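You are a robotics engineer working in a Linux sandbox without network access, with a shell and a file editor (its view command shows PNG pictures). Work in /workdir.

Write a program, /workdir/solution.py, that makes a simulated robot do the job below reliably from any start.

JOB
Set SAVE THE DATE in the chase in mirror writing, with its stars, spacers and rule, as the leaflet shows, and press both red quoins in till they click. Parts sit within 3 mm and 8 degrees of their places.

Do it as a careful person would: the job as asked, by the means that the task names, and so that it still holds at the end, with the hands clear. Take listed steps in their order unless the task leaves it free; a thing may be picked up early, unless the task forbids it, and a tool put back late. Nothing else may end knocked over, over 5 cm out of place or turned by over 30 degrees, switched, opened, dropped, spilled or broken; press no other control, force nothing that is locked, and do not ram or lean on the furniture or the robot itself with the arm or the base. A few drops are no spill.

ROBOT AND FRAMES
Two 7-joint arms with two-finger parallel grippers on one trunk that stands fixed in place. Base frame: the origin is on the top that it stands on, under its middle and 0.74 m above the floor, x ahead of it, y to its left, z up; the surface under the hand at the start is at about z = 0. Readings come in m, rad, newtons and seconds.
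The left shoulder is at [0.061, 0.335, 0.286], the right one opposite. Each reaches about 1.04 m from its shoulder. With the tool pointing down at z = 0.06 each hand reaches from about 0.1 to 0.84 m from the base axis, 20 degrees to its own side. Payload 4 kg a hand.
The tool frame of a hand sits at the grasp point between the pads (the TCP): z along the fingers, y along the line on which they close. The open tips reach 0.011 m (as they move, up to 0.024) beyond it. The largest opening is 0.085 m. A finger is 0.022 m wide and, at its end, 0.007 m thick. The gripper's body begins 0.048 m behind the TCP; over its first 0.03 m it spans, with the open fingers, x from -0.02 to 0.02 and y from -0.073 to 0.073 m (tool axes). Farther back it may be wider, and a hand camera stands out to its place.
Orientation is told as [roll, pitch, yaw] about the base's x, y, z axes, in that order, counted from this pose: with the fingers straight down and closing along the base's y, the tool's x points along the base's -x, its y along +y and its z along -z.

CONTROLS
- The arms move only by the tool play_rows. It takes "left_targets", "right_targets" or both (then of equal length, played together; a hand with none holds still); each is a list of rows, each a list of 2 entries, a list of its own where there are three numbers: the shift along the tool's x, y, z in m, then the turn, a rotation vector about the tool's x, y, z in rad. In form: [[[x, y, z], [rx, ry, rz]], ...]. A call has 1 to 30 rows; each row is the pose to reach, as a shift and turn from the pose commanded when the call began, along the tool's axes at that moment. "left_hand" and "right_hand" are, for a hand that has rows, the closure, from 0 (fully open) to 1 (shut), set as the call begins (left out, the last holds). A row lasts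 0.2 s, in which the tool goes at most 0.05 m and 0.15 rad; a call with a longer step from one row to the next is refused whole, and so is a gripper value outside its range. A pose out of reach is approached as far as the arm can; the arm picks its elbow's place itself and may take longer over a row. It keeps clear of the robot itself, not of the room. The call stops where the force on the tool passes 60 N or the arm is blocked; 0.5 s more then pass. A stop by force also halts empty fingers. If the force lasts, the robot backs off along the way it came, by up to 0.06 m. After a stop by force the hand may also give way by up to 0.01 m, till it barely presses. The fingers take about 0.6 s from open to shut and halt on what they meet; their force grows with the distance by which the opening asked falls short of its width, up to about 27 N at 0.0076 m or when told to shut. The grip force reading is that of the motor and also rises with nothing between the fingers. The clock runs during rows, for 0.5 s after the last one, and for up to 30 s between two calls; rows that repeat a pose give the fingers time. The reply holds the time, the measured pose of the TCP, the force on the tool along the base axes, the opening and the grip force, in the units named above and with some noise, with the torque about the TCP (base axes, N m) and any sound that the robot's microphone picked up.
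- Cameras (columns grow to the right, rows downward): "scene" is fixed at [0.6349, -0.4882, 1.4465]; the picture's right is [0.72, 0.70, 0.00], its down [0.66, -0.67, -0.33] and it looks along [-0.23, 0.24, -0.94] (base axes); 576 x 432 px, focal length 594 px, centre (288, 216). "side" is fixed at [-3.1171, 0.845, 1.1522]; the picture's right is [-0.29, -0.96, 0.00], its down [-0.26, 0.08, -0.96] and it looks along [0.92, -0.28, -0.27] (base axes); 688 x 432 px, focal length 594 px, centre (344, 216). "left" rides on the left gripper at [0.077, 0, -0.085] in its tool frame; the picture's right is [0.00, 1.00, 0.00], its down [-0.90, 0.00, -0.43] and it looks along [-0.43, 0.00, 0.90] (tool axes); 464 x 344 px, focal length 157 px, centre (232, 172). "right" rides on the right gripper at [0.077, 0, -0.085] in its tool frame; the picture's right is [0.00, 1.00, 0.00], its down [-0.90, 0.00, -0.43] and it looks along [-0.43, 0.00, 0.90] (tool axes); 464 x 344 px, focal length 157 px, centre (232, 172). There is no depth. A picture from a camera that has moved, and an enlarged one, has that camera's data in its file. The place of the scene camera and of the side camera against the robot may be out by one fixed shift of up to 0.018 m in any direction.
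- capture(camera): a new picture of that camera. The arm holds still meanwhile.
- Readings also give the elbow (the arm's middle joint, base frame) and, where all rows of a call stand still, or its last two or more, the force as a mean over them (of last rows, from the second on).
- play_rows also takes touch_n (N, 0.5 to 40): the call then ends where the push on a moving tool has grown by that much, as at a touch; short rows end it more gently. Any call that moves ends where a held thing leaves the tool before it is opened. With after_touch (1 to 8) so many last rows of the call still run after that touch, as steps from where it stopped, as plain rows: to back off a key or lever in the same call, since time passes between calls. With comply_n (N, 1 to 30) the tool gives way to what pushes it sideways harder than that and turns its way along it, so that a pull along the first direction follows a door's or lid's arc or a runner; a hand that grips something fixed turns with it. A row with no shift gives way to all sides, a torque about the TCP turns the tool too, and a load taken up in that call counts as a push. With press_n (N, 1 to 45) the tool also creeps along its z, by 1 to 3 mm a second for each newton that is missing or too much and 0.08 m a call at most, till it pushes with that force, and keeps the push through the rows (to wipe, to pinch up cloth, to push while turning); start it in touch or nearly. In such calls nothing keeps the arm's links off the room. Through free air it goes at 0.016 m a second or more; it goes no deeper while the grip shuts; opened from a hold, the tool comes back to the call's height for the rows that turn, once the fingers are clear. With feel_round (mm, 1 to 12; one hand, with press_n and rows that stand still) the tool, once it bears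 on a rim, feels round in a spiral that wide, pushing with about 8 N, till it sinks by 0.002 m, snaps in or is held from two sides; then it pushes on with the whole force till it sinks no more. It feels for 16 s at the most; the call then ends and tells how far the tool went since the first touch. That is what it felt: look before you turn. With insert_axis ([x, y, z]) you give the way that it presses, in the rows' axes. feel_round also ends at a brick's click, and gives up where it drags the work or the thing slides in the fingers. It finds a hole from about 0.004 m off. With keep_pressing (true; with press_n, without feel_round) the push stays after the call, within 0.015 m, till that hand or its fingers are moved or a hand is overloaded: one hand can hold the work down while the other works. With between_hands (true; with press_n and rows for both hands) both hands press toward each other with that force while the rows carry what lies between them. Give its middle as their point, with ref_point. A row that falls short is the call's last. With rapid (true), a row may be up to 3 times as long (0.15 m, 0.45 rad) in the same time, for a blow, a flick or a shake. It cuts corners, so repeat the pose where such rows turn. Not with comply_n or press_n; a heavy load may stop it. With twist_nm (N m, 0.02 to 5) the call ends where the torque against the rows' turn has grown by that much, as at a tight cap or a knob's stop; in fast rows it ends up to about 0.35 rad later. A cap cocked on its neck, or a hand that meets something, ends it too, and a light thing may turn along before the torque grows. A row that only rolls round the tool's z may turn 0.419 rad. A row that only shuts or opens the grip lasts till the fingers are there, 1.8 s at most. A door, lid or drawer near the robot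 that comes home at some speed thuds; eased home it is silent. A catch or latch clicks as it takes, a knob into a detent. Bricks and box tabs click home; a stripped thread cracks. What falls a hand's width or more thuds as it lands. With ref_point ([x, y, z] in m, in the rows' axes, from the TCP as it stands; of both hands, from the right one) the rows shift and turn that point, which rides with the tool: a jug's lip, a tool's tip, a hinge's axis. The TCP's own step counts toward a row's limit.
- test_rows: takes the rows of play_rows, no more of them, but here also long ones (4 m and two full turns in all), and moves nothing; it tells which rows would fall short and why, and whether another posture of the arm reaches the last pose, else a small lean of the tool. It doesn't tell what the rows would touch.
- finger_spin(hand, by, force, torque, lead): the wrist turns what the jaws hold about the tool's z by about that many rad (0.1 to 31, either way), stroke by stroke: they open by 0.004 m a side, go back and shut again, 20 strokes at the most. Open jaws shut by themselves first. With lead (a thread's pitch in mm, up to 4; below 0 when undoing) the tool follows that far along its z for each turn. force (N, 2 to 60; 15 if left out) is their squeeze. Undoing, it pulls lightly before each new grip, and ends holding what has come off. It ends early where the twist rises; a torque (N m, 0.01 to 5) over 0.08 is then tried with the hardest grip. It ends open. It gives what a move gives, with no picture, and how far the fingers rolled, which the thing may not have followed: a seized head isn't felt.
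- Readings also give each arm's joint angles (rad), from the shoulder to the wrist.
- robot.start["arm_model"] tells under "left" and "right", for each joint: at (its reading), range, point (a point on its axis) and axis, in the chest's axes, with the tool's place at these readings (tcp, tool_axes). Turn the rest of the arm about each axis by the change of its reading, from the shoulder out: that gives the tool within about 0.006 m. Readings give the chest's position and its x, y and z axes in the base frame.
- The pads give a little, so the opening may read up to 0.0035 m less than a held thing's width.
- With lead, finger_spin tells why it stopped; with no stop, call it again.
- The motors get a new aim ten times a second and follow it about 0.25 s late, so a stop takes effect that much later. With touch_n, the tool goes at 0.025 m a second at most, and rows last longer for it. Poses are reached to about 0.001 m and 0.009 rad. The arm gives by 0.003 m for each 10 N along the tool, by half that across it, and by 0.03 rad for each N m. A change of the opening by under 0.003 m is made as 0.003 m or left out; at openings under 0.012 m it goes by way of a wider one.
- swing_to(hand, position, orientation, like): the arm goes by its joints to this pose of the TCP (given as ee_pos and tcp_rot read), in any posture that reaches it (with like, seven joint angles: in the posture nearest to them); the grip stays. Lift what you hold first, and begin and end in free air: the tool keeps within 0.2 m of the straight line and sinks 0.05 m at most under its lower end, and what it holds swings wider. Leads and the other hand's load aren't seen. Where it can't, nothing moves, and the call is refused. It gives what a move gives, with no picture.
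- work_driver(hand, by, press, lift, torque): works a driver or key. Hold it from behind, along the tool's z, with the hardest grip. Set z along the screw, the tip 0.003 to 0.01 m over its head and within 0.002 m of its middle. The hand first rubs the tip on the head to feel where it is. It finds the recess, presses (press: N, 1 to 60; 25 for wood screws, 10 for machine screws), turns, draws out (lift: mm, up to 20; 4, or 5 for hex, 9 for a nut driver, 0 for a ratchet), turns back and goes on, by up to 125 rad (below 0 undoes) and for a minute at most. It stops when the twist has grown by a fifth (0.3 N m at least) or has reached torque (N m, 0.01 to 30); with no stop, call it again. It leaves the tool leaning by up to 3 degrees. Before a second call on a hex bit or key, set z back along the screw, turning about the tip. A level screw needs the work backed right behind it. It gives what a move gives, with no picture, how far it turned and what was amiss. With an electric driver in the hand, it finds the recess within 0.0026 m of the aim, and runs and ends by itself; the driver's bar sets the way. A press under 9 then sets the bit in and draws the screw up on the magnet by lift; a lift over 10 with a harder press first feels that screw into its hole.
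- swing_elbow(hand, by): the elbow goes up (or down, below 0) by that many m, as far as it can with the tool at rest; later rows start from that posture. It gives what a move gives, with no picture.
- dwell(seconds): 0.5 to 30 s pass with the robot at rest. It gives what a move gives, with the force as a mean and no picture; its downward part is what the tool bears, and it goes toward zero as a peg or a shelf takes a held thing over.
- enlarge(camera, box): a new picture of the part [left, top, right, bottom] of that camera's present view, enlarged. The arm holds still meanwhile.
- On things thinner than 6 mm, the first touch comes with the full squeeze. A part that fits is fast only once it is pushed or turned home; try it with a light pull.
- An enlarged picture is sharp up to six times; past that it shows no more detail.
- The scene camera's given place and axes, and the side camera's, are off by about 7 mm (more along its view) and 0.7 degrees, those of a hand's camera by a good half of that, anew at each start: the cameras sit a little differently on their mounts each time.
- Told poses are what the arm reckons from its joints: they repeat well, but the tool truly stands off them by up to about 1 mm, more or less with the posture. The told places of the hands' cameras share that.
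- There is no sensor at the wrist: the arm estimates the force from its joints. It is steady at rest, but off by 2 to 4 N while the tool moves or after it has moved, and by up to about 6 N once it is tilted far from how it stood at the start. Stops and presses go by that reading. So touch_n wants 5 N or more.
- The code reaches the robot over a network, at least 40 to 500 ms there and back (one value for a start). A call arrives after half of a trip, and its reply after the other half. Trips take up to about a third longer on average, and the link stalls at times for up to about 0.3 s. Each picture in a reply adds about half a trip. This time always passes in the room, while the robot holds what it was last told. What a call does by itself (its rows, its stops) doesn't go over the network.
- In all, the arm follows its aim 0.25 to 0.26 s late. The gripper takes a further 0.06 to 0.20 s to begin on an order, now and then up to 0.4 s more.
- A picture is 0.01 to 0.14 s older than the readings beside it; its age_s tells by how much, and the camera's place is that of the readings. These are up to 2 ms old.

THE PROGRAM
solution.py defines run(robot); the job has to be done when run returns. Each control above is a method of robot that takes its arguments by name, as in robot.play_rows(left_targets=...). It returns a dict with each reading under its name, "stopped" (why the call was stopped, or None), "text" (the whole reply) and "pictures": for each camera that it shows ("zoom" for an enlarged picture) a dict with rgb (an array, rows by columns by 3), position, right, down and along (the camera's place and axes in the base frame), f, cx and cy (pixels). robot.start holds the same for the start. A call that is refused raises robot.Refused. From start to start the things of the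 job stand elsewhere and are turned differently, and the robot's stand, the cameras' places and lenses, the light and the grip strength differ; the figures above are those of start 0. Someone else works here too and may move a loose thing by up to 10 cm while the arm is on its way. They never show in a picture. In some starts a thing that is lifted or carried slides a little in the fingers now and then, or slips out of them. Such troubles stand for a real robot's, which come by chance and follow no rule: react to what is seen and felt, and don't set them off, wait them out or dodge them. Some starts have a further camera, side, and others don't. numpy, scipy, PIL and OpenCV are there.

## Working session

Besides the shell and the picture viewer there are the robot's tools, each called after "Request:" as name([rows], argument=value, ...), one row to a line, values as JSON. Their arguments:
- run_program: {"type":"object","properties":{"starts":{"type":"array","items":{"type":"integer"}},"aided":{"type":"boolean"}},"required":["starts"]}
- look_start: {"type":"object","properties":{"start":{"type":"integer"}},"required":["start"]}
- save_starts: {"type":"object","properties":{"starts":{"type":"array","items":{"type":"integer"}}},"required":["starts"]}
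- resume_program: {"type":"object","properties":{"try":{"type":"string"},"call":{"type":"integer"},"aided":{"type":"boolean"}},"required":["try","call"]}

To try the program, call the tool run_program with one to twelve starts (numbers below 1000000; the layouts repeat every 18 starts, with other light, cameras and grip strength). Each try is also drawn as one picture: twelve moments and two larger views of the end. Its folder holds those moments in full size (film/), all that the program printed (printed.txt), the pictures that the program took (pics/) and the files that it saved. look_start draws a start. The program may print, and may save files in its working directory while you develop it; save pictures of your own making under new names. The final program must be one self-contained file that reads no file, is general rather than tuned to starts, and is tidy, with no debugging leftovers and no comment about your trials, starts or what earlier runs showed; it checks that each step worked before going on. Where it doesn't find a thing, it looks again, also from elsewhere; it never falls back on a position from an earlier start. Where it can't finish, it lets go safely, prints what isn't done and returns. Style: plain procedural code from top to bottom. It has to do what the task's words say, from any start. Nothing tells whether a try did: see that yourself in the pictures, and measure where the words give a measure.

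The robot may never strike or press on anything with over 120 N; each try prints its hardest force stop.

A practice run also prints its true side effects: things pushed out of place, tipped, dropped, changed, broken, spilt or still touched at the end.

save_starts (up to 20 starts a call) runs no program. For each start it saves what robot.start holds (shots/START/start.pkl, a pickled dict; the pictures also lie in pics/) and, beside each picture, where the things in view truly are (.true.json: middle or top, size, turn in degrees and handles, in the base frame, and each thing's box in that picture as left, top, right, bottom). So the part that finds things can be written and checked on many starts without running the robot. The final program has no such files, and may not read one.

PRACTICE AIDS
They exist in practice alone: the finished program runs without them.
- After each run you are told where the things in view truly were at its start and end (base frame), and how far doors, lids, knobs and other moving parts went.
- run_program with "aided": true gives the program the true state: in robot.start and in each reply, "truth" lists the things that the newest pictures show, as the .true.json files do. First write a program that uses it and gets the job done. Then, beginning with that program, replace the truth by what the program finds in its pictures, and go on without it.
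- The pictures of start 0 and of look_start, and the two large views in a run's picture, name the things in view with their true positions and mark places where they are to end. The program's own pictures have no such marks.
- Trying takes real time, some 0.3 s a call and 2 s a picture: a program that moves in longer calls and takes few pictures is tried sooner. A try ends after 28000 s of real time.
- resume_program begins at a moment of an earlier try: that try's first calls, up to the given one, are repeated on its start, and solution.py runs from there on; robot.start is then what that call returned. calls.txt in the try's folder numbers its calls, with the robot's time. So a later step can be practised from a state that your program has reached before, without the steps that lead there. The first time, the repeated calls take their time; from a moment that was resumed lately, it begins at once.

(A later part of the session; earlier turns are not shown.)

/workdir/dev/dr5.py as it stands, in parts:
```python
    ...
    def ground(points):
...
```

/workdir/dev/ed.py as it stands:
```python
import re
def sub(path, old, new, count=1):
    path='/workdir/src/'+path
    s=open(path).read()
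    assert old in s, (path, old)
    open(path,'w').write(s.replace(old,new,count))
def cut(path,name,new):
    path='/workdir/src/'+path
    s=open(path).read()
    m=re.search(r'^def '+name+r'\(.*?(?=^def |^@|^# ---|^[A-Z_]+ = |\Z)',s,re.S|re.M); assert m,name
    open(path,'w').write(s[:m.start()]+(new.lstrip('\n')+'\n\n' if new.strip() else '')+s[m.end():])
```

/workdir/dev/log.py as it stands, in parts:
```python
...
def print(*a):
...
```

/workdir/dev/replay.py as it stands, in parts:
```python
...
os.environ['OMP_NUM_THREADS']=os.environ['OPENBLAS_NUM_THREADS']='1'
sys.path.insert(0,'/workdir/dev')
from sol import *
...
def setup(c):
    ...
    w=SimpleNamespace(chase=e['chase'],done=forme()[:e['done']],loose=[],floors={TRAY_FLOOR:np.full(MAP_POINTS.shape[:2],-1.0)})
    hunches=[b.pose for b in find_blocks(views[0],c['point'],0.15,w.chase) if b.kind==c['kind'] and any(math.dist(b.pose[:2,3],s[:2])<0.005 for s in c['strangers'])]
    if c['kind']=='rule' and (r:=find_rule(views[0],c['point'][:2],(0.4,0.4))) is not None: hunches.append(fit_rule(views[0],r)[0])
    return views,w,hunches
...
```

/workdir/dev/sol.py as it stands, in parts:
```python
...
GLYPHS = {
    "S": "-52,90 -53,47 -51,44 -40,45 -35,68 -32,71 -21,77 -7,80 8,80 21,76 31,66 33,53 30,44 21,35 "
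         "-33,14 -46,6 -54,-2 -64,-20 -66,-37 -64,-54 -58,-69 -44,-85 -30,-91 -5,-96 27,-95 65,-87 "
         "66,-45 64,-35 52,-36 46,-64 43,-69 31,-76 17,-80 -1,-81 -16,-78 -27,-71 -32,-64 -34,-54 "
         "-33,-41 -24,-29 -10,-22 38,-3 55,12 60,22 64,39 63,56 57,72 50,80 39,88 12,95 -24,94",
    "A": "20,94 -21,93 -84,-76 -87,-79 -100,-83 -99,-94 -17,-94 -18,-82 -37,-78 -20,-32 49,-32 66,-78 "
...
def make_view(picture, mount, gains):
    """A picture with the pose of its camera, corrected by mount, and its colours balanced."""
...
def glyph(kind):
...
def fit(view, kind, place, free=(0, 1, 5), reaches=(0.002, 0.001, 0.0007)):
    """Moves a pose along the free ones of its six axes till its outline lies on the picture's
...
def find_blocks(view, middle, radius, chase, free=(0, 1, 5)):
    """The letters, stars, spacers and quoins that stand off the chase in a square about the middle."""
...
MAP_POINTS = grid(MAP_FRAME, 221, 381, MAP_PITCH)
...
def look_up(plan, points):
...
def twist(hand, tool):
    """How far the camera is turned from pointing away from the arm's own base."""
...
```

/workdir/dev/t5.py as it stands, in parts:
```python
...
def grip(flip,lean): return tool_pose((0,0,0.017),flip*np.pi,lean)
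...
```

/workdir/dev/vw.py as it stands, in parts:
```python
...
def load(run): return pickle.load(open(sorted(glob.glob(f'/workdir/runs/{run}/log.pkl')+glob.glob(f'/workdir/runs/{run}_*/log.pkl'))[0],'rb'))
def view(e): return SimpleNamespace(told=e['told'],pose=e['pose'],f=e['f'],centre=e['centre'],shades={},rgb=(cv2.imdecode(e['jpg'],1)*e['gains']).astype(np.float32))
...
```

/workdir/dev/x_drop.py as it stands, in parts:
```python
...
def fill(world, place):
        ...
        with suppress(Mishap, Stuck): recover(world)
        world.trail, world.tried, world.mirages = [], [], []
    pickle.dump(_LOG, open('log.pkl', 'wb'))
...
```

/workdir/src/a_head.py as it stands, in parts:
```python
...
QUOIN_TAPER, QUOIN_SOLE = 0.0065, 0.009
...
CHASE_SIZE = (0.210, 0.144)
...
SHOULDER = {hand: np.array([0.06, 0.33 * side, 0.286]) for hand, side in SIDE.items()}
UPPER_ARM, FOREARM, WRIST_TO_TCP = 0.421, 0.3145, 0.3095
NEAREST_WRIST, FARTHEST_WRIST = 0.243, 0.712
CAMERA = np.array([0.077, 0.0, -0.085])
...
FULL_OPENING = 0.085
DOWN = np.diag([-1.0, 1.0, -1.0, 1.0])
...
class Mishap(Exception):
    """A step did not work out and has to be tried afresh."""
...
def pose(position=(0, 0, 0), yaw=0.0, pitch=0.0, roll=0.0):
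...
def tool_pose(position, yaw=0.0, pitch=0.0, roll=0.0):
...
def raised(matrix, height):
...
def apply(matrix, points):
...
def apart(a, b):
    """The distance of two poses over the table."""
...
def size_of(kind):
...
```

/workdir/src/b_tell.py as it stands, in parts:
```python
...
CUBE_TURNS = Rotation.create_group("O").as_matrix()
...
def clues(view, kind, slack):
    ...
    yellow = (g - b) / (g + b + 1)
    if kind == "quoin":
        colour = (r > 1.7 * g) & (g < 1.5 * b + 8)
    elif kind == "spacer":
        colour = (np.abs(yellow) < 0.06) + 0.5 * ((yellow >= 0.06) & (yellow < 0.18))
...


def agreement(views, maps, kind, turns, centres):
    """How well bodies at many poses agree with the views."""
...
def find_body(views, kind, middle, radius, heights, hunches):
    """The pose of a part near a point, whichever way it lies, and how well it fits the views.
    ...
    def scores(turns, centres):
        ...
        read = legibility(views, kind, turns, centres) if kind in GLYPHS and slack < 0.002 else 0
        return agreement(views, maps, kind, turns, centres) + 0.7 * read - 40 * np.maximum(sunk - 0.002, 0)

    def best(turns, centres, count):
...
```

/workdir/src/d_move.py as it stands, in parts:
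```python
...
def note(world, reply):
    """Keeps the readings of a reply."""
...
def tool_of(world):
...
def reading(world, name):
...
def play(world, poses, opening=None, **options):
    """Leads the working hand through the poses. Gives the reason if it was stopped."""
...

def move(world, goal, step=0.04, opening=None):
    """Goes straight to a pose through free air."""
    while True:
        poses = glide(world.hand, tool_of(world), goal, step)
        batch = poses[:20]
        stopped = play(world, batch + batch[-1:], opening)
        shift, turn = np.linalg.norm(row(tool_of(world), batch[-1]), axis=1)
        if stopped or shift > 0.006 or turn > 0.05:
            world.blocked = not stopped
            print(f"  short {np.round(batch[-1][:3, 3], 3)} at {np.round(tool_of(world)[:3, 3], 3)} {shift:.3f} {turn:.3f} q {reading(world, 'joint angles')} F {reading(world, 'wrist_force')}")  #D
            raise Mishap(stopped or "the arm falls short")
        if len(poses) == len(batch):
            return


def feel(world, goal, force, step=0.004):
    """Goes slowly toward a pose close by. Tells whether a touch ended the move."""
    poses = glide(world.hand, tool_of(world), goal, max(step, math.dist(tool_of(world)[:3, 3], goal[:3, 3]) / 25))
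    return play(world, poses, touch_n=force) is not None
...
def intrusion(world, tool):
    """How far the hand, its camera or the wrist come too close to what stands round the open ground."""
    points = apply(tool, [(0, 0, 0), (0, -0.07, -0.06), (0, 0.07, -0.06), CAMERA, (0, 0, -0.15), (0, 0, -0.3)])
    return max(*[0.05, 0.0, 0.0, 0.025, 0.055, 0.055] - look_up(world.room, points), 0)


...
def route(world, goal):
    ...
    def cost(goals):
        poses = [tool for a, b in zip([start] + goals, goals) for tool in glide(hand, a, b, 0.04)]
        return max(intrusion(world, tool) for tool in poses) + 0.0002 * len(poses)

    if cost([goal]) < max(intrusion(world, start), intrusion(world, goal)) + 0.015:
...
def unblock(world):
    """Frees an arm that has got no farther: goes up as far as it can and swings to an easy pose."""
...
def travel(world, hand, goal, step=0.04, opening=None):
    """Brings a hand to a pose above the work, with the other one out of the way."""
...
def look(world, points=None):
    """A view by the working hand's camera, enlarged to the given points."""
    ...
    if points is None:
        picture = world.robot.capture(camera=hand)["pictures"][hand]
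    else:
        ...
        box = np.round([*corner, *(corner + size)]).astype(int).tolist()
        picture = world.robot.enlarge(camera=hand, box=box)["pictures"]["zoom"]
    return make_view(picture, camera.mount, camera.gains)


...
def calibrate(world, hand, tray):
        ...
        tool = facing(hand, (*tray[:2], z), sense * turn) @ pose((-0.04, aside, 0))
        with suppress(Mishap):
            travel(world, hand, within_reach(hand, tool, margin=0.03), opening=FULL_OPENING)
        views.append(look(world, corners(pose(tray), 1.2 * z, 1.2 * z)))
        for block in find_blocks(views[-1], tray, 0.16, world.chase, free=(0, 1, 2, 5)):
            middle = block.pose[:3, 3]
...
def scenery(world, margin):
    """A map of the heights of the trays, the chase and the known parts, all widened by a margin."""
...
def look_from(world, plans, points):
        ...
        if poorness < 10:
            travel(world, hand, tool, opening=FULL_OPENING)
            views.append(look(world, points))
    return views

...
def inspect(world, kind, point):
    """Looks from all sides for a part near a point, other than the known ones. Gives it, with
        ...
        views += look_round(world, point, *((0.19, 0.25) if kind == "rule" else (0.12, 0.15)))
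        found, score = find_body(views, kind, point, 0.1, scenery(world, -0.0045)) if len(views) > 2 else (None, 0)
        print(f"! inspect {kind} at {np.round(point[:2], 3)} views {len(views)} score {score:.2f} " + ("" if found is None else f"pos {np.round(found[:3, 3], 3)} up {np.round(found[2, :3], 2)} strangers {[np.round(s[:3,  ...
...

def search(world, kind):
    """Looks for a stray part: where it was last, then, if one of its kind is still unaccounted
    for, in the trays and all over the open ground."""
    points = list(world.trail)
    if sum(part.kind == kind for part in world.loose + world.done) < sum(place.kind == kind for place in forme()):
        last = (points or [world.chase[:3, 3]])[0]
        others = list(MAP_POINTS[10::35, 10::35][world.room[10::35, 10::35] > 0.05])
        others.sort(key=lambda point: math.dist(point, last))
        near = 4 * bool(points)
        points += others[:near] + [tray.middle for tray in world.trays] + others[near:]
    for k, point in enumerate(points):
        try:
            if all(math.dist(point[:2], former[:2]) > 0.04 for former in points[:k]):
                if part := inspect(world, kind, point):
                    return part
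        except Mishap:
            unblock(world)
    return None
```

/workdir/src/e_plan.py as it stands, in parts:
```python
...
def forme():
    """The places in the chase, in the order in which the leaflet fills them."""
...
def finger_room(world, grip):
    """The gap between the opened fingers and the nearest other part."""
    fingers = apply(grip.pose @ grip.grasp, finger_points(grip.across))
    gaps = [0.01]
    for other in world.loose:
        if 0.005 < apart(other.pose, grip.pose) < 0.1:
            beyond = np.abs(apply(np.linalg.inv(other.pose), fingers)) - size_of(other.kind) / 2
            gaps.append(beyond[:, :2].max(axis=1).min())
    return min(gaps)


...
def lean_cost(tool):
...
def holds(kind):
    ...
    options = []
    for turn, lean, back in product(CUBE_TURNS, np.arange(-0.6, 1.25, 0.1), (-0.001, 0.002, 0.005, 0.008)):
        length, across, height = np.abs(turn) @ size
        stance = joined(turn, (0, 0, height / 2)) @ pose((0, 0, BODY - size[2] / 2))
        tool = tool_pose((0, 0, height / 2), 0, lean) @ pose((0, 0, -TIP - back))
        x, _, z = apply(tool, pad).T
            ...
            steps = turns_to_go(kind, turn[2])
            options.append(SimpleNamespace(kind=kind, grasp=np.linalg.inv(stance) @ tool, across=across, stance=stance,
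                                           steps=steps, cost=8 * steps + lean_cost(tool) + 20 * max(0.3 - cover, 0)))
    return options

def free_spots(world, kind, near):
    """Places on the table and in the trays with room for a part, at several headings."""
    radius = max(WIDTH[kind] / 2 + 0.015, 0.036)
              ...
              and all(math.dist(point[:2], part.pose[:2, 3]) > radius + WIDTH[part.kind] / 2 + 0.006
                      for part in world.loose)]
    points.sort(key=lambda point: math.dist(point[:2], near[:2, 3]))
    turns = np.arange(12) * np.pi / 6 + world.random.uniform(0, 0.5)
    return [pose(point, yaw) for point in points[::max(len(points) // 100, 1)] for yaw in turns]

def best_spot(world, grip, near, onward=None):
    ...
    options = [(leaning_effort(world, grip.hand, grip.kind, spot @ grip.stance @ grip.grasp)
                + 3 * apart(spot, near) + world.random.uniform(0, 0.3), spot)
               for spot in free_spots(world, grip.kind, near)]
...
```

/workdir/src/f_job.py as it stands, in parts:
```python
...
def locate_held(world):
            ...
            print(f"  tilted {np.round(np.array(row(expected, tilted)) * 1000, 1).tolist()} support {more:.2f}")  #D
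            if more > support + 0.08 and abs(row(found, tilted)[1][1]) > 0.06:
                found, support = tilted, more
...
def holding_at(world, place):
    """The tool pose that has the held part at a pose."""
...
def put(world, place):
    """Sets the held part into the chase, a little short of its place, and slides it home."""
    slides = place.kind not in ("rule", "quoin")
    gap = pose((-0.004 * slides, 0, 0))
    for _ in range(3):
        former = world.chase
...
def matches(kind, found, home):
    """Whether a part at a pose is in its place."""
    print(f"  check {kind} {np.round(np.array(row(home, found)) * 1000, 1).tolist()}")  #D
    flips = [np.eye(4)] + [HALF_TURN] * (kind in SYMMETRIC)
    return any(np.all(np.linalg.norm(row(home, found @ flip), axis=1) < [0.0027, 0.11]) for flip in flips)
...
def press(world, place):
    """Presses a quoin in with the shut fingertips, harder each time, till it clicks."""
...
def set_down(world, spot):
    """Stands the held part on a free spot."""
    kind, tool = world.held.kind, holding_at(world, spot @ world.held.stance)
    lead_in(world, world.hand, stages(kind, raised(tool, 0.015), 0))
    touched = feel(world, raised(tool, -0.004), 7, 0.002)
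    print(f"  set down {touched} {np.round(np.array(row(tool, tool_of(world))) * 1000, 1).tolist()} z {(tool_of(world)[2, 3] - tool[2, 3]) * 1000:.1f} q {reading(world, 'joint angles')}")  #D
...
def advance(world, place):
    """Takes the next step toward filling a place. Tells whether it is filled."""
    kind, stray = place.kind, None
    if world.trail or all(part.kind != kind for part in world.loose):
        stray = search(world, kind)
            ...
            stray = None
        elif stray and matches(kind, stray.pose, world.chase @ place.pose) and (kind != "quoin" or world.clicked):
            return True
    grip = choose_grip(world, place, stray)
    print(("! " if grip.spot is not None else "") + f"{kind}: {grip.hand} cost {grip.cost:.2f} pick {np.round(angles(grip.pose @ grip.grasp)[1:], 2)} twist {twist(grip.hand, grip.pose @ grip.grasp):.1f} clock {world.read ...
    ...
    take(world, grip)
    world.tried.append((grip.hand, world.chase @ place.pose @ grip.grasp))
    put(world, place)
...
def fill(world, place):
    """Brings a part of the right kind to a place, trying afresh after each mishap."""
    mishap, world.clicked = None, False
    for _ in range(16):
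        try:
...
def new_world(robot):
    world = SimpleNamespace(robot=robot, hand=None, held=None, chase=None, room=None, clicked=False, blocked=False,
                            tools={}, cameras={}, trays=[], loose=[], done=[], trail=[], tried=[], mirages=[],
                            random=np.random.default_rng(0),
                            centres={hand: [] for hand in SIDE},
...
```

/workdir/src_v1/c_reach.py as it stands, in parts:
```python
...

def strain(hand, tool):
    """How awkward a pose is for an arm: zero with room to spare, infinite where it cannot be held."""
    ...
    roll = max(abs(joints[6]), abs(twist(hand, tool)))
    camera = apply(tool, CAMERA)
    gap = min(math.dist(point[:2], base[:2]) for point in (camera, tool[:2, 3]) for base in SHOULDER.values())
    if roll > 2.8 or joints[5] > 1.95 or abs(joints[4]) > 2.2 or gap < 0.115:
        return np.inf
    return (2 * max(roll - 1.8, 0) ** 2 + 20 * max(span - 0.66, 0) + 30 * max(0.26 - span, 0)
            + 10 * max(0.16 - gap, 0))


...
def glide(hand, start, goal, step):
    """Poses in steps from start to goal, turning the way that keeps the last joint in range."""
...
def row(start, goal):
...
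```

View /workdir/v/a.png

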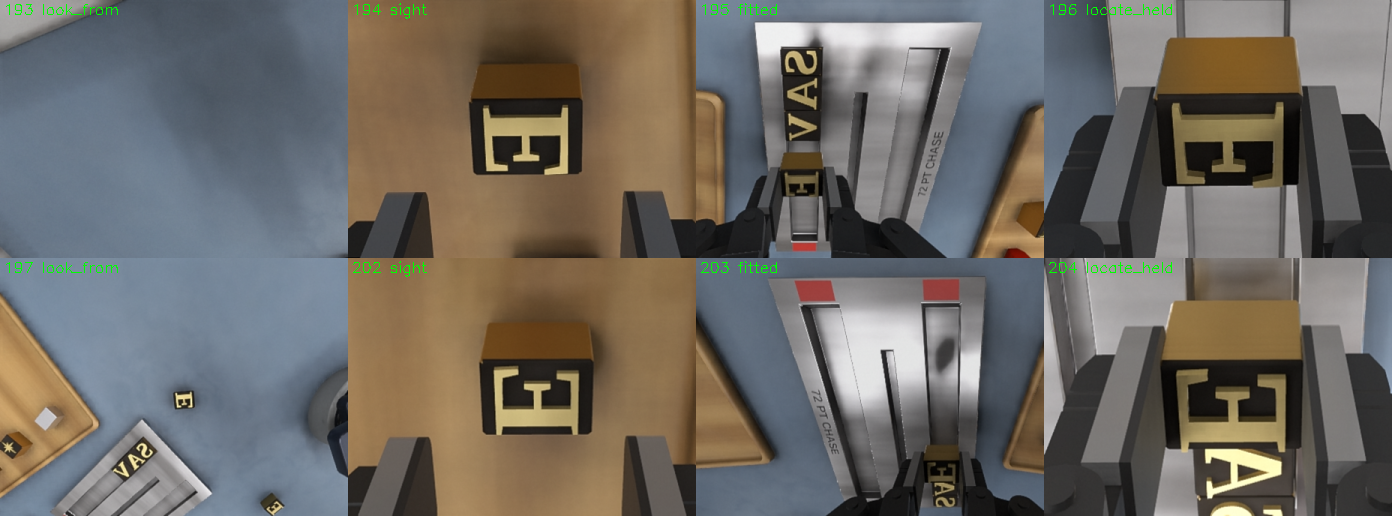

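```bash
cd /workdir; grep -A4 "pic 196" runs/018_start1/log.txt | cut -c1-200; cat > /tmp/e.py <<'EOF'
import sys; sys.path.insert(0,'/workdir/dev')
from ed import *
sub('b_tell.py','''        return agreement(views, maps, kind, turns, centres) + 0.7 * read - 40 * np.maximum(sunk - 0.002, 0)
''','''        tilt = np.arccos(np.abs(turns[:, 2]).max(axis=1).clip(0.98, 1))
        return agreement(views, maps, kind, turns, centres) + 0.7 * read - 0.15 * tilt - 80 * (sunk - 0.002).clip(0)
''')
# the robot's own columns
sub('a_head.py','''UPPER_ARM, FOREARM,''','''COLUMNS = ((0.06, 0.33, 0.07), (0.06, -0.33, 0.07), (-0.03, 0.0, 0.04))  # The arms' bases and the mast: x, y, radius.
UPPER_ARM, FOREARM,''')
sub('c_reach.py','''def strain(hand, tool):''','''def leeway(tool):
    """How far the hand, its camera and the wrist are from the robot's own columns, or from getting behind them."""
    points = apply(tool, [(0, 0, 0), CAMERA, (0, 0, -WRIST_TO_TCP)]).tolist()
    return min(points[2][0] + 0.06, *(math.hypot(x - a, y - b) - girth - radius
                                      for (x, y, _), girth in zip(points, (0.06, 0.04, 0.065)) for a, b, radius in COLUMNS))


def strain(hand, tool):''')
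sub('c_reach.py','''    camera = apply(tool, CAMERA)
    gap = min(math.dist(point[:2], base[:2]) for point in (camera, tool[:2, 3]) for base in SHOULDER.values())
    if roll > 2.8 or joints[5] > 1.95 or abs(joints[4]) > 2.2 or gap < 0.115:
        return np.inf
    return (2 * max(roll - 1.8, 0) ** 2 + 20 * max(span - 0.66, 0) + 30 * max(0.26 - span, 0)
            + 10 * max(0.16 - gap, 0))
''','''    gap = leeway(tool)
    if roll > 2.8 or joints[5] > 1.95 or abs(joints[4]) > 2.2 or gap < 0:
        return np.inf
    return (2 * max(roll - 1.8, 0) ** 2 + 20 * max(span - 0.66, 0) + 30 * max(0.26 - span, 0)
            + 3 * max(1 - gap / 0.05, 0) ** 2)
''')
sub('d_move.py','''    return max(*[0.05, 0.0, 0.0, 0.025, 0.055, 0.055] - look_up(world.room, points), 0)''','''    return max(*[0.05, 0.0, 0.0, 0.025, 0.055, 0.055] - look_up(world.room, points), 0)''')
sub('d_move.py','''        return max(intrusion(world, tool) for tool in poses) + 0.0002 * len(poses)
''','''        return max(max(intrusion(world, tool), 0.03 * (leeway(tool) < 0)) for tool in poses) + 0.0002 * len(poses)
''')
cut('d_move.py','move','''
def move(world, goal, step=0.04, opening=None):
    """Goes straight to a pose through free air. Where the arm gets no farther, it goes back."""
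    while True:
        start = tool_of(world)
        poses = glide(world.hand, start, goal, step)
        batch = poses[:20]
        if stopped := play(world, batch + batch[-1:], opening):
            raise Mishap(stopped)
        shift, turn = np.linalg.norm(row(tool_of(world), batch[-1]), axis=1)
        if shift > 0.006 or turn > 0.05:
            print(f"  short {np.round(batch[-1][:3, 3], 3)} at {np.round(tool_of(world)[:3, 3], 3)} {shift:.3f} {turn:.3f} q {reading(world, 'joint angles')} F {reading(world, 'wrist_force')}")  #D
            world.blocked = True
            play(world, glide(world.hand, tool_of(world), start, step)[:30])
            raise Mishap("the arm falls short")
        if len(poses) == len(batch):
            return
''')
sub('d_move.py','''            travel(world, hand, tool, opening=FULL_OPENING)
            views.append(look(world, points))
''','''            with suppress(Mishap):
                travel(world, hand, tool, opening=FULL_OPENING)
                views.append(look(world, points))
''')
sub('d_move.py','''find_body(views, kind, point, 0.1, scenery(world, -0.0045)) if''','''find_body(views, kind, point, 0.1, scenery(world, -0.0045), strangers) if''')
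cut('d_move.py','search','''
def search(world, kind):
    """Looks for a stray part: where it was last, then, if one of its kind is still unaccounted
    for, in the trays and all over the open ground."""
    points = list(world.trail)
    if sum(part.kind == kind for part in world.loose + world.done) < sum(place.kind == kind for place in forme()):
        last = (points or [world.chase[:3, 3]])[0]
        others = list(MAP_POINTS[10::35, 10::35][world.room[10::35, 10::35] > 0.05])
        others.sort(key=lambda point: math.dist(point, last))
        near = 4 * bool(points)
        points += others[:near] + [tray.middle for tray in world.trays] + others[near:]
    for k, point in enumerate(points):
        if all(math.dist(point[:2], former[:2]) > 0.04 for former in points[:k]):
            if part := inspect(world, kind, point):
                return part
            if world.blocked:
                unblock(world)
    return None
''')
# planning
sub('e_plan.py','''    gaps = [0.01]
    for other in world.loose:
        if 0.005 < apart(other.pose, grip.pose) < 0.1:
            beyond = np.abs(apply(np.linalg.inv(other.pose), fingers)) - size_of(other.kind) / 2
            gaps.append(beyond[:, :2].max(axis=1).min())
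    return min(gaps)
''','''    boxes = [(part.pose, size_of(part.kind)[:2]) for part in world.loose if 0.005 < apart(part.pose, grip.pose) < 0.1]
    return min((np.abs(apply(np.linalg.inv(place), fingers))[:, :2] - np.divide(size, 2)).max(axis=1).min()
               for place, size in boxes + [(world.chase, CHASE_SIZE)])
''')
sub('e_plan.py','and the nearest other part."""','and the chase or the nearest other part."""')
sub('e_plan.py','''    for turn, lean, back in product(CUBE_TURNS, np.arange(-0.6, 1.25, 0.1), (-0.001, 0.002, 0.005, 0.008)):
''','''    aims = [(lean, 0) for lean in np.arange(-0.6, 1.25, 0.1)] + [(0, -0.004), (0, 0.004)]
    for turn, (lean, aside), back in product(CUBE_TURNS, aims, (-0.001, 0.002, 0.005, 0.008)):
''')
sub('e_plan.py','tool = tool_pose((0, 0, height / 2), 0, lean)','tool = tool_pose((aside, 0, height / 2), 0, lean)')
sub('e_plan.py','''            options.append(SimpleNamespace(kind=kind, grasp=np.linalg.inv(stance) @ tool, across=across, stance=stance,
                                           steps=steps, cost=8 * steps + lean_cost(tool) + 20 * max(0.3 - cover, 0)))
''','''            cost = 8 * steps + lean_cost(tool) + 20 * max(0.3 - cover, 0) + 50 * abs(aside)
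            options.append(SimpleNamespace(kind=kind, grasp=np.linalg.inv(stance) @ tool, across=across,
                                           stance=stance, steps=steps, cost=cost))
''')
sub('e_plan.py','''                      for part in world.loose)]
''','''                      for part in world.loose)]
    used = world.spots + [place for _, place in world.mirages]
    points = [point for point in points if all(math.dist(point[:2], place[:2, 3]) > 0.04 for place in used)] or points
''')
sub('e_plan.py','with room for a part, at several headings."""','with room for a part, at several headings, and not yet tried."""')
sub('e_plan.py','''                + 3 * apart(spot, near) + world.random.uniform(0, 0.3), spot)''','''                + 3 * apart(spot, near) + 20 * max(0.12 - leeway(spot @ DOWN), 0) + world.random.uniform(0, 0.3), spot)''')
sub('f_job.py','''    kind, tool = world.held.kind, holding_at(world, spot @ world.held.stance)
''','''    kind, tool = world.held.kind, holding_at(world, spot @ world.held.stance)
    world.spots.append(spot)
''')
sub('f_job.py','world.trail, world.tried, world.mirages = [], [], []','world.trail, world.tried, world.mirages, world.spots = [], [], [], []')
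sub('f_job.py','''mirages=[],
                            random''','''mirages=[],
                            spots=[], random''')
sub('f_job.py','''        elif stray and matches(kind, stray.pose, world.chase @ place.pose) and (kind != "quoin" or world.clicked):
            return True
''','''        elif stray and matches(kind, stray.pose, home):
            return lock(world, place) if kind == "quoin" else True
''')
sub('f_job.py','''    kind, stray = place.kind, None
''','''    kind, home, stray = place.kind, world.chase @ place.pose, None
''')
sub('f_job.py','world.tried.append((grip.hand, world.chase @ place.pose @ grip.grasp))','world.tried.append((grip.hand, home @ grip.grasp))')
sub('f_job.py','''            return lock(world, place) if kind == "quoin" else True
''','''            if kind == "quoin" and not world.clicked:
                press(world, place)
            return True
''')
sub('f_job.py','''    flips = [np.eye(4)]''','''    if kind == "quoin":
        found = raised(found, -np.clip(found[2, 3] - home[2, 3], 0, QUOIN_TAPER))
    flips = [np.eye(4)]''')
sub('f_job.py','"""Whether a part at a pose is in its place."""','"""Whether a part at a pose is in its place. A quoin may still stand proud of it."""')
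sub('f_job.py','''    gap = pose((-0.004 * slides, 0, 0))
''','''    gap = pose((-min(0.004 * world.entries, 0.012) * slides, 0, 0))
''')
sub('f_job.py','''    slides = place.kind not in ("rule", "quoin")
''','''    slides = place.kind not in ("rule", "quoin")
    world.entries += 1
''')
sub('f_job.py','''    mishap, world.clicked = None, False
''','''    mishap, world.clicked, world.entries = None, False, 0
''')
sub('f_job.py','''a little short of its place, and slides it home."""''','''a little short of its place, and slides it home.
    With each new try it goes in farther back, in case its neighbour has been pushed along."""''')
EOF
python3 /tmp/e.py; sed -i 's/world.trail, world.tried, world.mirages = \[\], \[\], \[\]/world.trail, world.tried, world.mirages, world.spots = [], [], [], []/' dev/x_drop.py; python3 dev/build.py
python3 - <<'EOF'
import re
s=open('/workdir/dev/replay.py').read()
s=s.replace("""    hunches=[b.pose for b in find_blocks(views[0],c['point'],0.15,w.chase) if b.kind==c['kind'] and any(math.dist(b.pose[:2,3],s[:2])<0.005 for s in c['strangers'])]
""","""    bs=find_blocks(views[0],c['point'],0.15,w.chase)
    st=lambda b:b.kind==c['kind'] and any(math.dist(b.pose[:2,3],s[:2])<0.005 for s in c['strangers'])
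    hunches=[b.pose for b in bs if st(b)]; w.loose=[b for b in bs if not st(b)]
    for v in views[1:]: w.loose+=[b for b in find_blocks(v,c['point'],0.15,w.chase) if math.dist(b.pose[:2,3],c['pos'][:2])>0.025 and not any(math.dist(b.pose[:2,3],s[:2])<0.02 for s in c['strangers'])]
""")
open('/workdir/dev/replay.py','w').write(s)
EOF
python3 - <<'EOF'
import json,glob,numpy as np
m=[]
for f in glob.glob('/workdir/shots/*/pics/*scene.true.json')+glob.glob('/workdir/shots/*/*scene.true.json'):
    t=json.load(open(f)); t=t if isinstance(t,list) else t.get('things',t)
    for o in t:
        p=o.get('middle')
        if p and 'block' in json.dumps(o): m.append((round(float(np.hypot(p[0]+0.03,p[1])),3),round(float(np.hypot(p[0]-0.06,abs(p[1])-0.33)),3)))
m=np.array(m); print(len(m),np.sort(m[:,0])[:8],np.sort(m[:,1])[:8])
EOF
(python3 dev/replay.py '018.*' 0 2 > /tmp/r0.txt 2>&1 &  python3 dev/replay.py '018.*' 1 2 > /tmp/r1.txt 2>&1 & )
```

```text
    [pic 196 locate_held]
  tilted [[1.0, -1.7, 0.4], [-0.0, 5.6, 14.3]] support 0.89
  held [[0.0, -0.4, -1.0], [-0.0, 0.0, 21.9]] support 0.38 in tool y -0.25
! mishap at 1013.0: the E is not seen in the fingers
   travel left [ 0.18  -0.118  0.087] sag 0.001 q [1.194, 0.641, -0.166, 1.756, 0.141, 0.754, 0.613]Traceback (most recent call last):
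  File "<stdin>", line 8, in <module>
IndexError: too many indices for array: array is 1-dimensional, but 2 were indexed
```

```bash
cd /workdir; for r in 018_start1 018_start8 017_start0 017_start15; do awk '/^[A-Za-z]+: (left|right)/{h=substr($2,1,1)} /  tilted/{t=$3 $4 $NF} /  held/{printf "%s%s(%s) ",h,$NF,$(NF-4)} END{print ""}' runs/$r/log.txt; done; grep -B12 "pic 196" runs/018_start1/log.txt | cut -c1-170; ls shots | head -3; ls shots/3; head -c 400 shots/3/pics/*scene.true.json
```

```text
r0.50(0.74) l-0.61(0.96) r0.50(0.84) l-0.25(0.38) l-0.67(0.84) l-0.24(0.84) r0.67(0.83) l-0.75(0.44) l-0.52(0.84) l-0.41(0.64) l0.30(0.99) l-0.45(0.89) l-0.59(0.83) l-0.71(0.87) l0.62(0.99) l-0.90(0.78) r0.30(0.80) l-0.81(0.50) 
l0.67(0.83) r0.56(0.98) l0.80(0.83) r0.72(0.92) r0.37(0.78) l0.61(0.77) l0.39(0.88) l1.25(0.93) l0.71(0.87) l0.94(0.92) l0.85(0.99) l0.74(0.79) l0.54(0.85) l0.78(0.87) 
r-0.29(0.85) r-0.59(0.92) l-0.48(0.77) r-0.63(0.94) r-0.60(0.78) r-0.22(0.86) r-0.09(0.76) r-0.58(0.82) l0.04(0.80) r-0.23(0.87) r-0.10(0.86) r-0.29(0.96) r-0.23(0.82) r-0.56(0.89) r-0.51(0.85) l-0.08(0.75) l-0.33(0.84) l-0.36(0.51) r-0.56(0.88) 
r0.53(0.74) l-0.09(0.89) l0.47(0.91) l0.33(0.95) l0.27(0.80) r0.39(0.79) r0.89(0.77) l0.56(0.98) r-0.04(0.80) r0.65(0.83) r0.34(0.78) l-0.12(0.93) r0.11(0.96) l-0.13(0.92) l0.88(1.00) l0.17(0.79) l-0.18(0.72) r0.39(0.81) l0.01(0.64) 
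    [pic 192 look_from]
   travel right [ 0.417 -0.459  0.12 ] sag 0.007 q [0.023, 0.457, 0.511, 2.014, -0.326, 0.752, -1.157]
    [pic 193 look_from]
! inspect E at [ 0.5  -0.54] views 5 score 0.18 pos [ 0.507 -0.419  0.051] up [-0.41 -0.69  0.6 ] strangers []
E: left cost 1.24 pick [-0.  0.] twist -0.7 clock 987.2
   travel left [0.289 0.142 0.082] sag 0.000 q [0.667, 0.391, -0.021, 2.304, 0.017, 0.449, 0.721]
    [pic 194 sight]
  seen E off [-0.4  0.2 -0. ] turn -0.1
  gripped 0.0253 for 0.0254 err [[0.0, -0.4, 0.6], [0.0, 0.0, -7.4]]
   travel left [ 0.321 -0.083  0.081] sag 0.012 q [0.737, 0.731, -0.431, 1.66, 0.386, 0.834, 1.616]
    [pic 195 fitted]
  chase off [-1.04 -0.34] turn 0.08
    [pic 196 locate_held]
0
1
10
pics
start.pkl
{"time_s": 0.0, "things": [{"name": "type chase", "centre": [0.303, 0.065, 0.009], "size": [0.21, 0.144, 0.018], "yaw": -90.0, "tilt": 0, "foot_top_z": [0.0, 0.018], "box": [255, 229, 290, 254]}, {"name": "letter s block", "centre": [0.349, -0.208, 0.017], "size": [0.016, 0.025, 0.023], "yaw": -89.0, "tilt": 0, "foot_top_z": [0.005, 0.028]}, {"name": "letter a block", "centre": [0.207, 0.382, 0.01
```

```bash
cd /workdir; cat > /tmp/t.py <<'EOF'
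import sys,glob; sys.path.insert(0,'/workdir/dev')
from sol import *
import vw
for k in GLYPHS:
    p=np.concatenate(glyph(k)); print(k,np.round((p.min(0)+p.max(0))*500,2),end='; ')
print()
for run in ('018_start1','017_start15','018_start8'):
  L=vw.load(run); out=[]
  for i,e in enumerate(L):
    if e['tag']!='locate_held' or e['held']['kind']=='rule': continue
    v=vw.view(e); h=e['held']; ex=e['tool']@h['pose']
    st=[raised(ex,-s)@pose((0,a,0)) for s in (0,0.002,0.004) for a in (-0.002,-0.001,0,0.001,0.002)]
    f,s=max((fit(v,h['kind'],x,(1,2,5),(0.001,0.0007)) for x in st),key=lambda r:r[1])
    t=np.linalg.inv(e['tool'])@f
    out.append(f"{e['h'][0]} {h['kind']}{'+' if t[1,1]>0 else '-'} {t[1,3]*1000:.2f}({s:.2f})")
  print(run,' | '.join(sorted(out,key=lambda x:x[0])))
  del L
EOF
python3 /tmp/t.py
```

```text
S [ 0.   -0.05]; A [0. 0.]; V [0. 0.]; E [0.05 0.  ]; T [-0.05 -0.05]; H [-0.05 -0.1 ]; D [ 0.   -0.05]; star [-0.05  0.  ]; R [-0.05 -0.1 ]; N [0.05 0.  ]; O [0.   0.05]; rule [0. 0.]; 
018_start1 l A+ -0.61(0.96) | l E- 0.98(0.93) | l E+ -0.74(0.53) | l spacer+ -0.24(0.79) | l H- 0.78(0.94) | l E+ -0.52(0.81) | l spacer+ -0.79(0.83) | l star- 0.30(0.99) | l D+ -0.48(0.89) | l A+ -0.59(0.85) | l T+ -0.71(0.86) | l star- 0.62(0.99) | l spacer+ -0.71(0.70) | l quoin+ -0.91(0.51) | r S+ 0.50(0.74) | r V+ 0.50(0.84) | r T+ 0.67(0.85)
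017_start15 l A- -0.09(0.89) | l V- 0.48(0.94) | l E- 0.33(0.96) | l spacer- -0.24(0.90) | l E- 0.56(0.97) | l A- -0.12(0.93) | l E- -0.14(0.91) | l star- 0.88(1.00) | l spacer+ -0.59(0.81) | l quoin- -0.24(0.60) | r S+ 0.34(0.44) | r T+ 0.45(0.81) | r H+ 0.88(0.62) | r spacer- -0.35(0.89) | r star+ 0.63(0.83) | r D+ 0.38(0.79) | r T- 0.11(0.96) | r quoin+ 0.29(0.81)
018_start8 l S- 0.67(0.83) | l V- 0.77(0.85) | l T- 0.60(0.79) | l E- 0.42(0.88) | l spacer- 1.25(0.87) | l star- 0.71(0.87) | l D- 0.94(0.93) | l A- 0.85(0.99) | l T- 0.72(0.82) | l star- 0.55(0.85) | l spacer- 0.98(0.76) | r A+ 0.57(0.98) | r E+ 0.72(0.92) | r spacer- 0.41(0.62)
```

```bash
cd /workdir; cat > /tmp/t.py <<'EOF'
import sys,glob; sys.path.insert(0,'/workdir/dev')
from sol import *
import vw
for run in ('018_start1','017_start15'):
  L=vw.load(run); out=[]
  for i,e in enumerate(L):
    if e['tag']!='locate_held' or e['h']!='left': continue
    v=vw.view(e); h=e['held']; ex=e['tool']@h['pose']
    if h['kind']=='rule': continue
    st=[raised(ex,-s)@pose((0,a,0)) for s in (0,0.002,0.004) for a in (-0.002,-0.001,0,0.001,0.002)]
    f,s=max((fit(v,h['kind'],x,(1,2,5),(0.001,0.0007)) for x in st),key=lambda r:r[1])
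    t=np.linalg.inv(e['tool'])@f; c=np.linalg.inv(e['tool'])@e['told']; tc=np.linalg.inv(e['told'])@f
    print(h['kind'],'+' if t[1,1]>0 else '-',f"{t[1,3]*1000:.2f}",'cam on tool',np.round(c[:3,3]*1000,2),np.round(c[1,2]*1000,1),'part in cam x',round(tc[0,3]*1000,2),'twist',round(twist('left',e['tool']),1))
  del L
EOF
python3 /tmp/t.py
```

```text
A + -0.61 cam on tool [ 77.03  -0.9  -84.77] 1.1 part in cam x 0.12 twist 1.3
E - 0.98 cam on tool [ 76.83   0.81 -85.  ] 0.6 part in cam x 0.09 twist -1.9
E + -0.74 cam on tool [ 76.68  -0.87 -84.76] 0.1 part in cam x 0.11 twist 1.2
spacer + -0.24 cam on tool [ 76.49  -0.77 -84.67] -1.0 part in cam x 0.66 twist 1.2
H - 0.78 cam on tool [ 77.01   0.78 -84.35] -0.1 part in cam x -0.02 twist -2.1
E + -0.52 cam on tool [ 76.66  -0.62 -85.3 ] -0.6 part in cam x 0.18 twist 1.0
spacer + -0.79 cam on tool [ 76.71  -0.94 -84.71] 0.5 part in cam x 0.05 twist 1.3
star - 0.30 cam on tool [ 76.93   0.26 -84.95] -0.5 part in cam x 0.07 twist -1.9
D + -0.48 cam on tool [ 76.58  -0.73 -84.48] 0.4 part in cam x 0.22 twist 1.2
A + -0.59 cam on tool [ 76.33  -0.84 -84.8 ] 0.7 part in cam x 0.17 twist 1.1
T + -0.71 cam on tool [ 76.58  -0.91 -85.  ] 0.3 part in cam x 0.18 twist 1.1
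star - 0.62 cam on tool [ 76.87   0.43 -85.03] 0.5 part in cam x 0.08 twist -2.1
spacer + -0.71 cam on tool [ 76.63  -0.77 -84.58] 0.3 part in cam x 0.02 twist 1.0
quoin + -0.91 cam on tool [ 76.55  -0.77 -85.19] 0.2 part in cam x -0.19 twist 1.0
A - -0.09 cam on tool [ 77.11   0.16 -85.06] -1.7 part in cam x 0.0 twist 0.5
V - 0.48 cam on tool [ 77.67   0.51 -84.45] -0.2 part in cam x 0.02 twist 0.6
E - 0.33 cam on tool [ 77.82   0.36 -84.71] -0.8 part in cam x 0.09 twist 0.6
spacer - -0.24 cam on tool [ 7.747e+01 -6.000e-02 -8.464e+01] -0.8 part in cam x -0.04 twist 0.6
E - 0.56 cam on tool [ 77.65  -0.13 -84.7 ] 3.5 part in cam x 0.1 twist 0.8
A - -0.12 cam on tool [ 77.42   0.16 -85.29] -2.3 part in cam x 0.04 twist 0.8
E - -0.14 cam on tool [ 77.56  -0.18 -84.53] -0.2 part in cam x 0.09 twist 0.9
star - 0.88 cam on tool [ 77.63   0.94 -84.17] -0.7 part in cam x 0.07 twist 0.9
spacer + -0.59 cam on tool [ 76.28  -0.23 -84.39] -0.6 part in cam x -0.24 twist -2.2
quoin - -0.24 cam on tool [ 77.64  -0.17 -84.95] 0.2 part in cam x -0.07 twist 1.0
```

```bash
cd /workdir; cat > /tmp/e.py <<'EOF'
import sys; sys.path.insert(0,'/workdir/dev')
from ed import *
sub('d_move.py','picture = world.robot.capture(camera=hand)["pictures"][hand]','picture = note(world, world.robot.capture(camera=hand))["pictures"][hand]')
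sub('d_move.py','picture = world.robot.enlarge(camera=hand, box=box)["pictures"]["zoom"]','picture = note(world, world.robot.enlarge(camera=hand, box=box))["pictures"]["zoom"]')
sub('f_job.py','''            if more > support + 0.08 and abs(row(found, tilted)[1][1]) > 0.06:''','''            if more > support + 0.08 and (support < 0.4 or abs(row(found, tilted)[1][1]) > 0.06):''')
EOF
python3 /tmp/e.py; cat > /tmp/x.py <<'EOF'


def _run(robot):
    world = new_world(robot)
    world.hand='left'
    for k in range(4):
        g = raised(tool_of(world), 0.02) @ pose((0, 0.08*(-1)**k, 0), 0.4*(-1)**k)
        move(world, g)
        a = tool_of(world)
        r = robot.capture(camera='left')
        if k==0: print('!', list(r), r['text'][:400])
        for j in range(3):
            r = robot.enlarge(camera='left', box=[100,100,200,175])
            if k==0 and j==0: print('!', list(r), r['text'][:400])
            v = make_view(r['pictures']['zoom'], np.eye(4), 1)
            if 'left_ee_pos' in r: note(world, r)
            print('!', k, j, 'stale', np.round((np.linalg.inv(a) @ v.told)[:3,3]*1000,2), 'fresh', np.round((np.linalg.inv(tool_of(world)) @ v.told)[:3,3]*1000,2), 'to goal', np.round(row(g, tool_of(world))[0],4))
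        note(world, robot.dwell(seconds=0.5))
        print('!   dwell', np.round((np.linalg.inv(tool_of(world)) @ v.told)[:3,3]*1000,2), np.round(row(g, tool_of(world))[0],4))
EOF
python3 dev/build.py dev/log.py /tmp/x.py; python3 - <<'EOF'
import json,glob,numpy as np
m=[]
for f in glob.glob('/workdir/shots/*/pics/*.true.json'):
    for o in json.load(open(f))['things']:
        p=o.get('centre')
        if p and 'block' in o['name']: m.append((round(float(np.hypot(p[0]+0.03,p[1])),3),round(float(np.hypot(p[0]-0.06,abs(p[1])-0.33)),3)))
m=np.array(m); print(len(m),np.unique(m[:,0])[:8],np.unique(m[:,1])[:8])
EOF
```

```text
2160 [0.142 0.199 0.208 0.209 0.219 0.223 0.266 0.273] [0.138 0.141 0.15  0.155 0.156 0.162 0.164 0.168]
```

Request:
run_program(starts=[1])

```text
start 1: the program ran to its end; ended at 51 s after 32 calls; force stops 0; side effects: none; picture: runs/019_start1/film.png
truly, at the start (base frame, m): type chase middle [0.327, -0.04, 0.009], turned -169.0 degrees; letter s block middle [0.404, -0.248, 0.017], turned -90.0 degrees; letter a block middle [0.26, 0.252, 0.017], turned -68.0 degrees; letter v block middle [0.402, 0.229, 0.017], turned -78.0 degrees; letter e block middle [0.387, 0.285, 0.017], turned -74.0 degrees; spacer block middle [0.337, -0.191, 0.015], turned -80.0 degrees; letter t block middle [0.404, -0.306, 0.017], turned -95.0 degrees; letter h block middle [0.405, -0.364, 0.017], turned -89.0 degrees; letter e block middle [0.47, -0.305, 0.017], turned -90.0 degrees; spacer block middle [0.338, 0.213, 0.015], turned -76.0 degrees; star block middle [0.309, 0.325, 0.017], turned -71.0 degrees; letter d block middle [0.469, -0.189, 0.017], turned -98.0 degrees; letter a block middle [0.323, 0.269, 0.017],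 turned -81.0 degrees; letter t block middle [0.339, -0.365, 0.017], turned -83.0 degrees; letter e block middle [0.289, 0.14, 0.017], turned -82.0 degrees; star block middle [0.403, -0.19, 0.017], turned -81.0 degrees
truly, at the end (base frame, m): type chase middle [0.327, -0.04, 0.009], turned -169.0 degrees; letter s block middle [0.404, -0.248, 0.017], turned -90.0 degrees; letter a block middle [0.26, 0.252, 0.017], turned -68.0 degrees; letter v block middle [0.402, 0.229, 0.017], turned -78.0 degrees; letter e block middle [0.387, 0.285, 0.017], turned -74.0 degrees; spacer block middle [0.337, -0.191, 0.015], turned -80.0 degrees; letter t block middle [0.404, -0.306, 0.017], turned -95.0 degrees; letter h block middle [0.405, -0.364, 0.017], turned -89.0 degrees; letter e block middle [0.47, -0.305, 0.017], turned -90.0 degrees; spacer block middle [0.338, 0.213, 0.015], turned -76.0 degrees; star block middle [0.309, 0.325, 0.017], turned -71.0 degrees; letter d block middle [0.469, -0.189, 0.017], turned -98.0 degrees; letter a block middle [0.323, 0.269, 0.017], turned -81.0 degrees; letter t block middle [0.339, -0.365, 0.017], turned -83.0 degrees; letter e block middle [0.289, 0.14, 0.017], turned -82.0 degrees; star block middle [0.403, -0.19, 0.017], turned -81.0 degrees
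! ['stopped', 'text', 'taken', 'pictures'] taken
! ['stopped', 'text', '4.59 times; it has an f, cx and cy of its own', 'pictures'] 4.59 times; it has an f, cx and cy of its own
! 0 0 stale [ 77.49   0.38 -84.71] fresh [ 77.49   0.38 -84.71] to goal [-0.0009  0.0001 -0.0003]
! 0 1 stale [ 77.53   0.47 -84.71] fresh [ 77.53   0.47 -84.71] to goal [-0.0009  0.0001 -0.0003]
! 0 2 stale [ 77.43   0.51 -84.71] fresh [ 77.43   0.51 -84.71] to goal [-0.0009  0.0001 -0.0003]
!   dwell [ 77.56   0.42 -84.65] [-0.0008  0.0002 -0.0002]
! 1 0 stale [ 77.2    0.31 -84.8 ] fresh [ 77.2    0.31 -84.8 ] to goal [-0.0005  0.0005 -0.0003]
! 1 1 stale [ 77.2    0.31 -84.8 ] fresh [ 77.2    0.31 -84.8 ] to goal [-0.0005  0.0005 -0.0003]
! 1 2 stale [ 77.2    0.31 -84.8 ] fresh [ 77.2    0.31 -84.8 ] to goal [-0.0005  0.0005 -0.0003]
!   dwell [ 77.2    0.45 -84.8 ] [-0.0005  0.0006 -0.0003]
! 2 0 stale [ 77.5    0.19 -85.  ] fresh [ 77.5    0.19 -85.  ] to goal [0.     0.0009 0.0002]
! 2 1 stale [ 77.5    0.19 -85.  ] fresh [ 77.5    0.19 -85.  ] to goal [0.     0.0009 0.0002]
! 2 2 stale [ 77.4    0.23 -85.  ] fresh [ 77.4    0.23 -85.  ] to goal [0.     0.0009 0.0002]
!   dwell [ 77.44   0.32 -85.1 ] [0.     0.0008 0.0003]
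! 3 0 stale [ 77.14   0.37 -84.55] fresh [ 77.14   0.37 -84.55] to goal [0.0002 0.0008 0.0004]
! 3 1 stale [ 77.14   0.37 -84.55] fresh [ 77.14   0.37 -84.55] to goal [0.0002 0.0008 0.0004]
! 3 2 stale [ 77.14   0.27 -84.55] fresh [ 77.14   0.27 -84.55] to goal [0.0002 0.0008 0.0004]
!   dwell [ 77.13   0.43 -84.55] [0.0002 0.0008 0.0004]
END real 48 pictures 0
```

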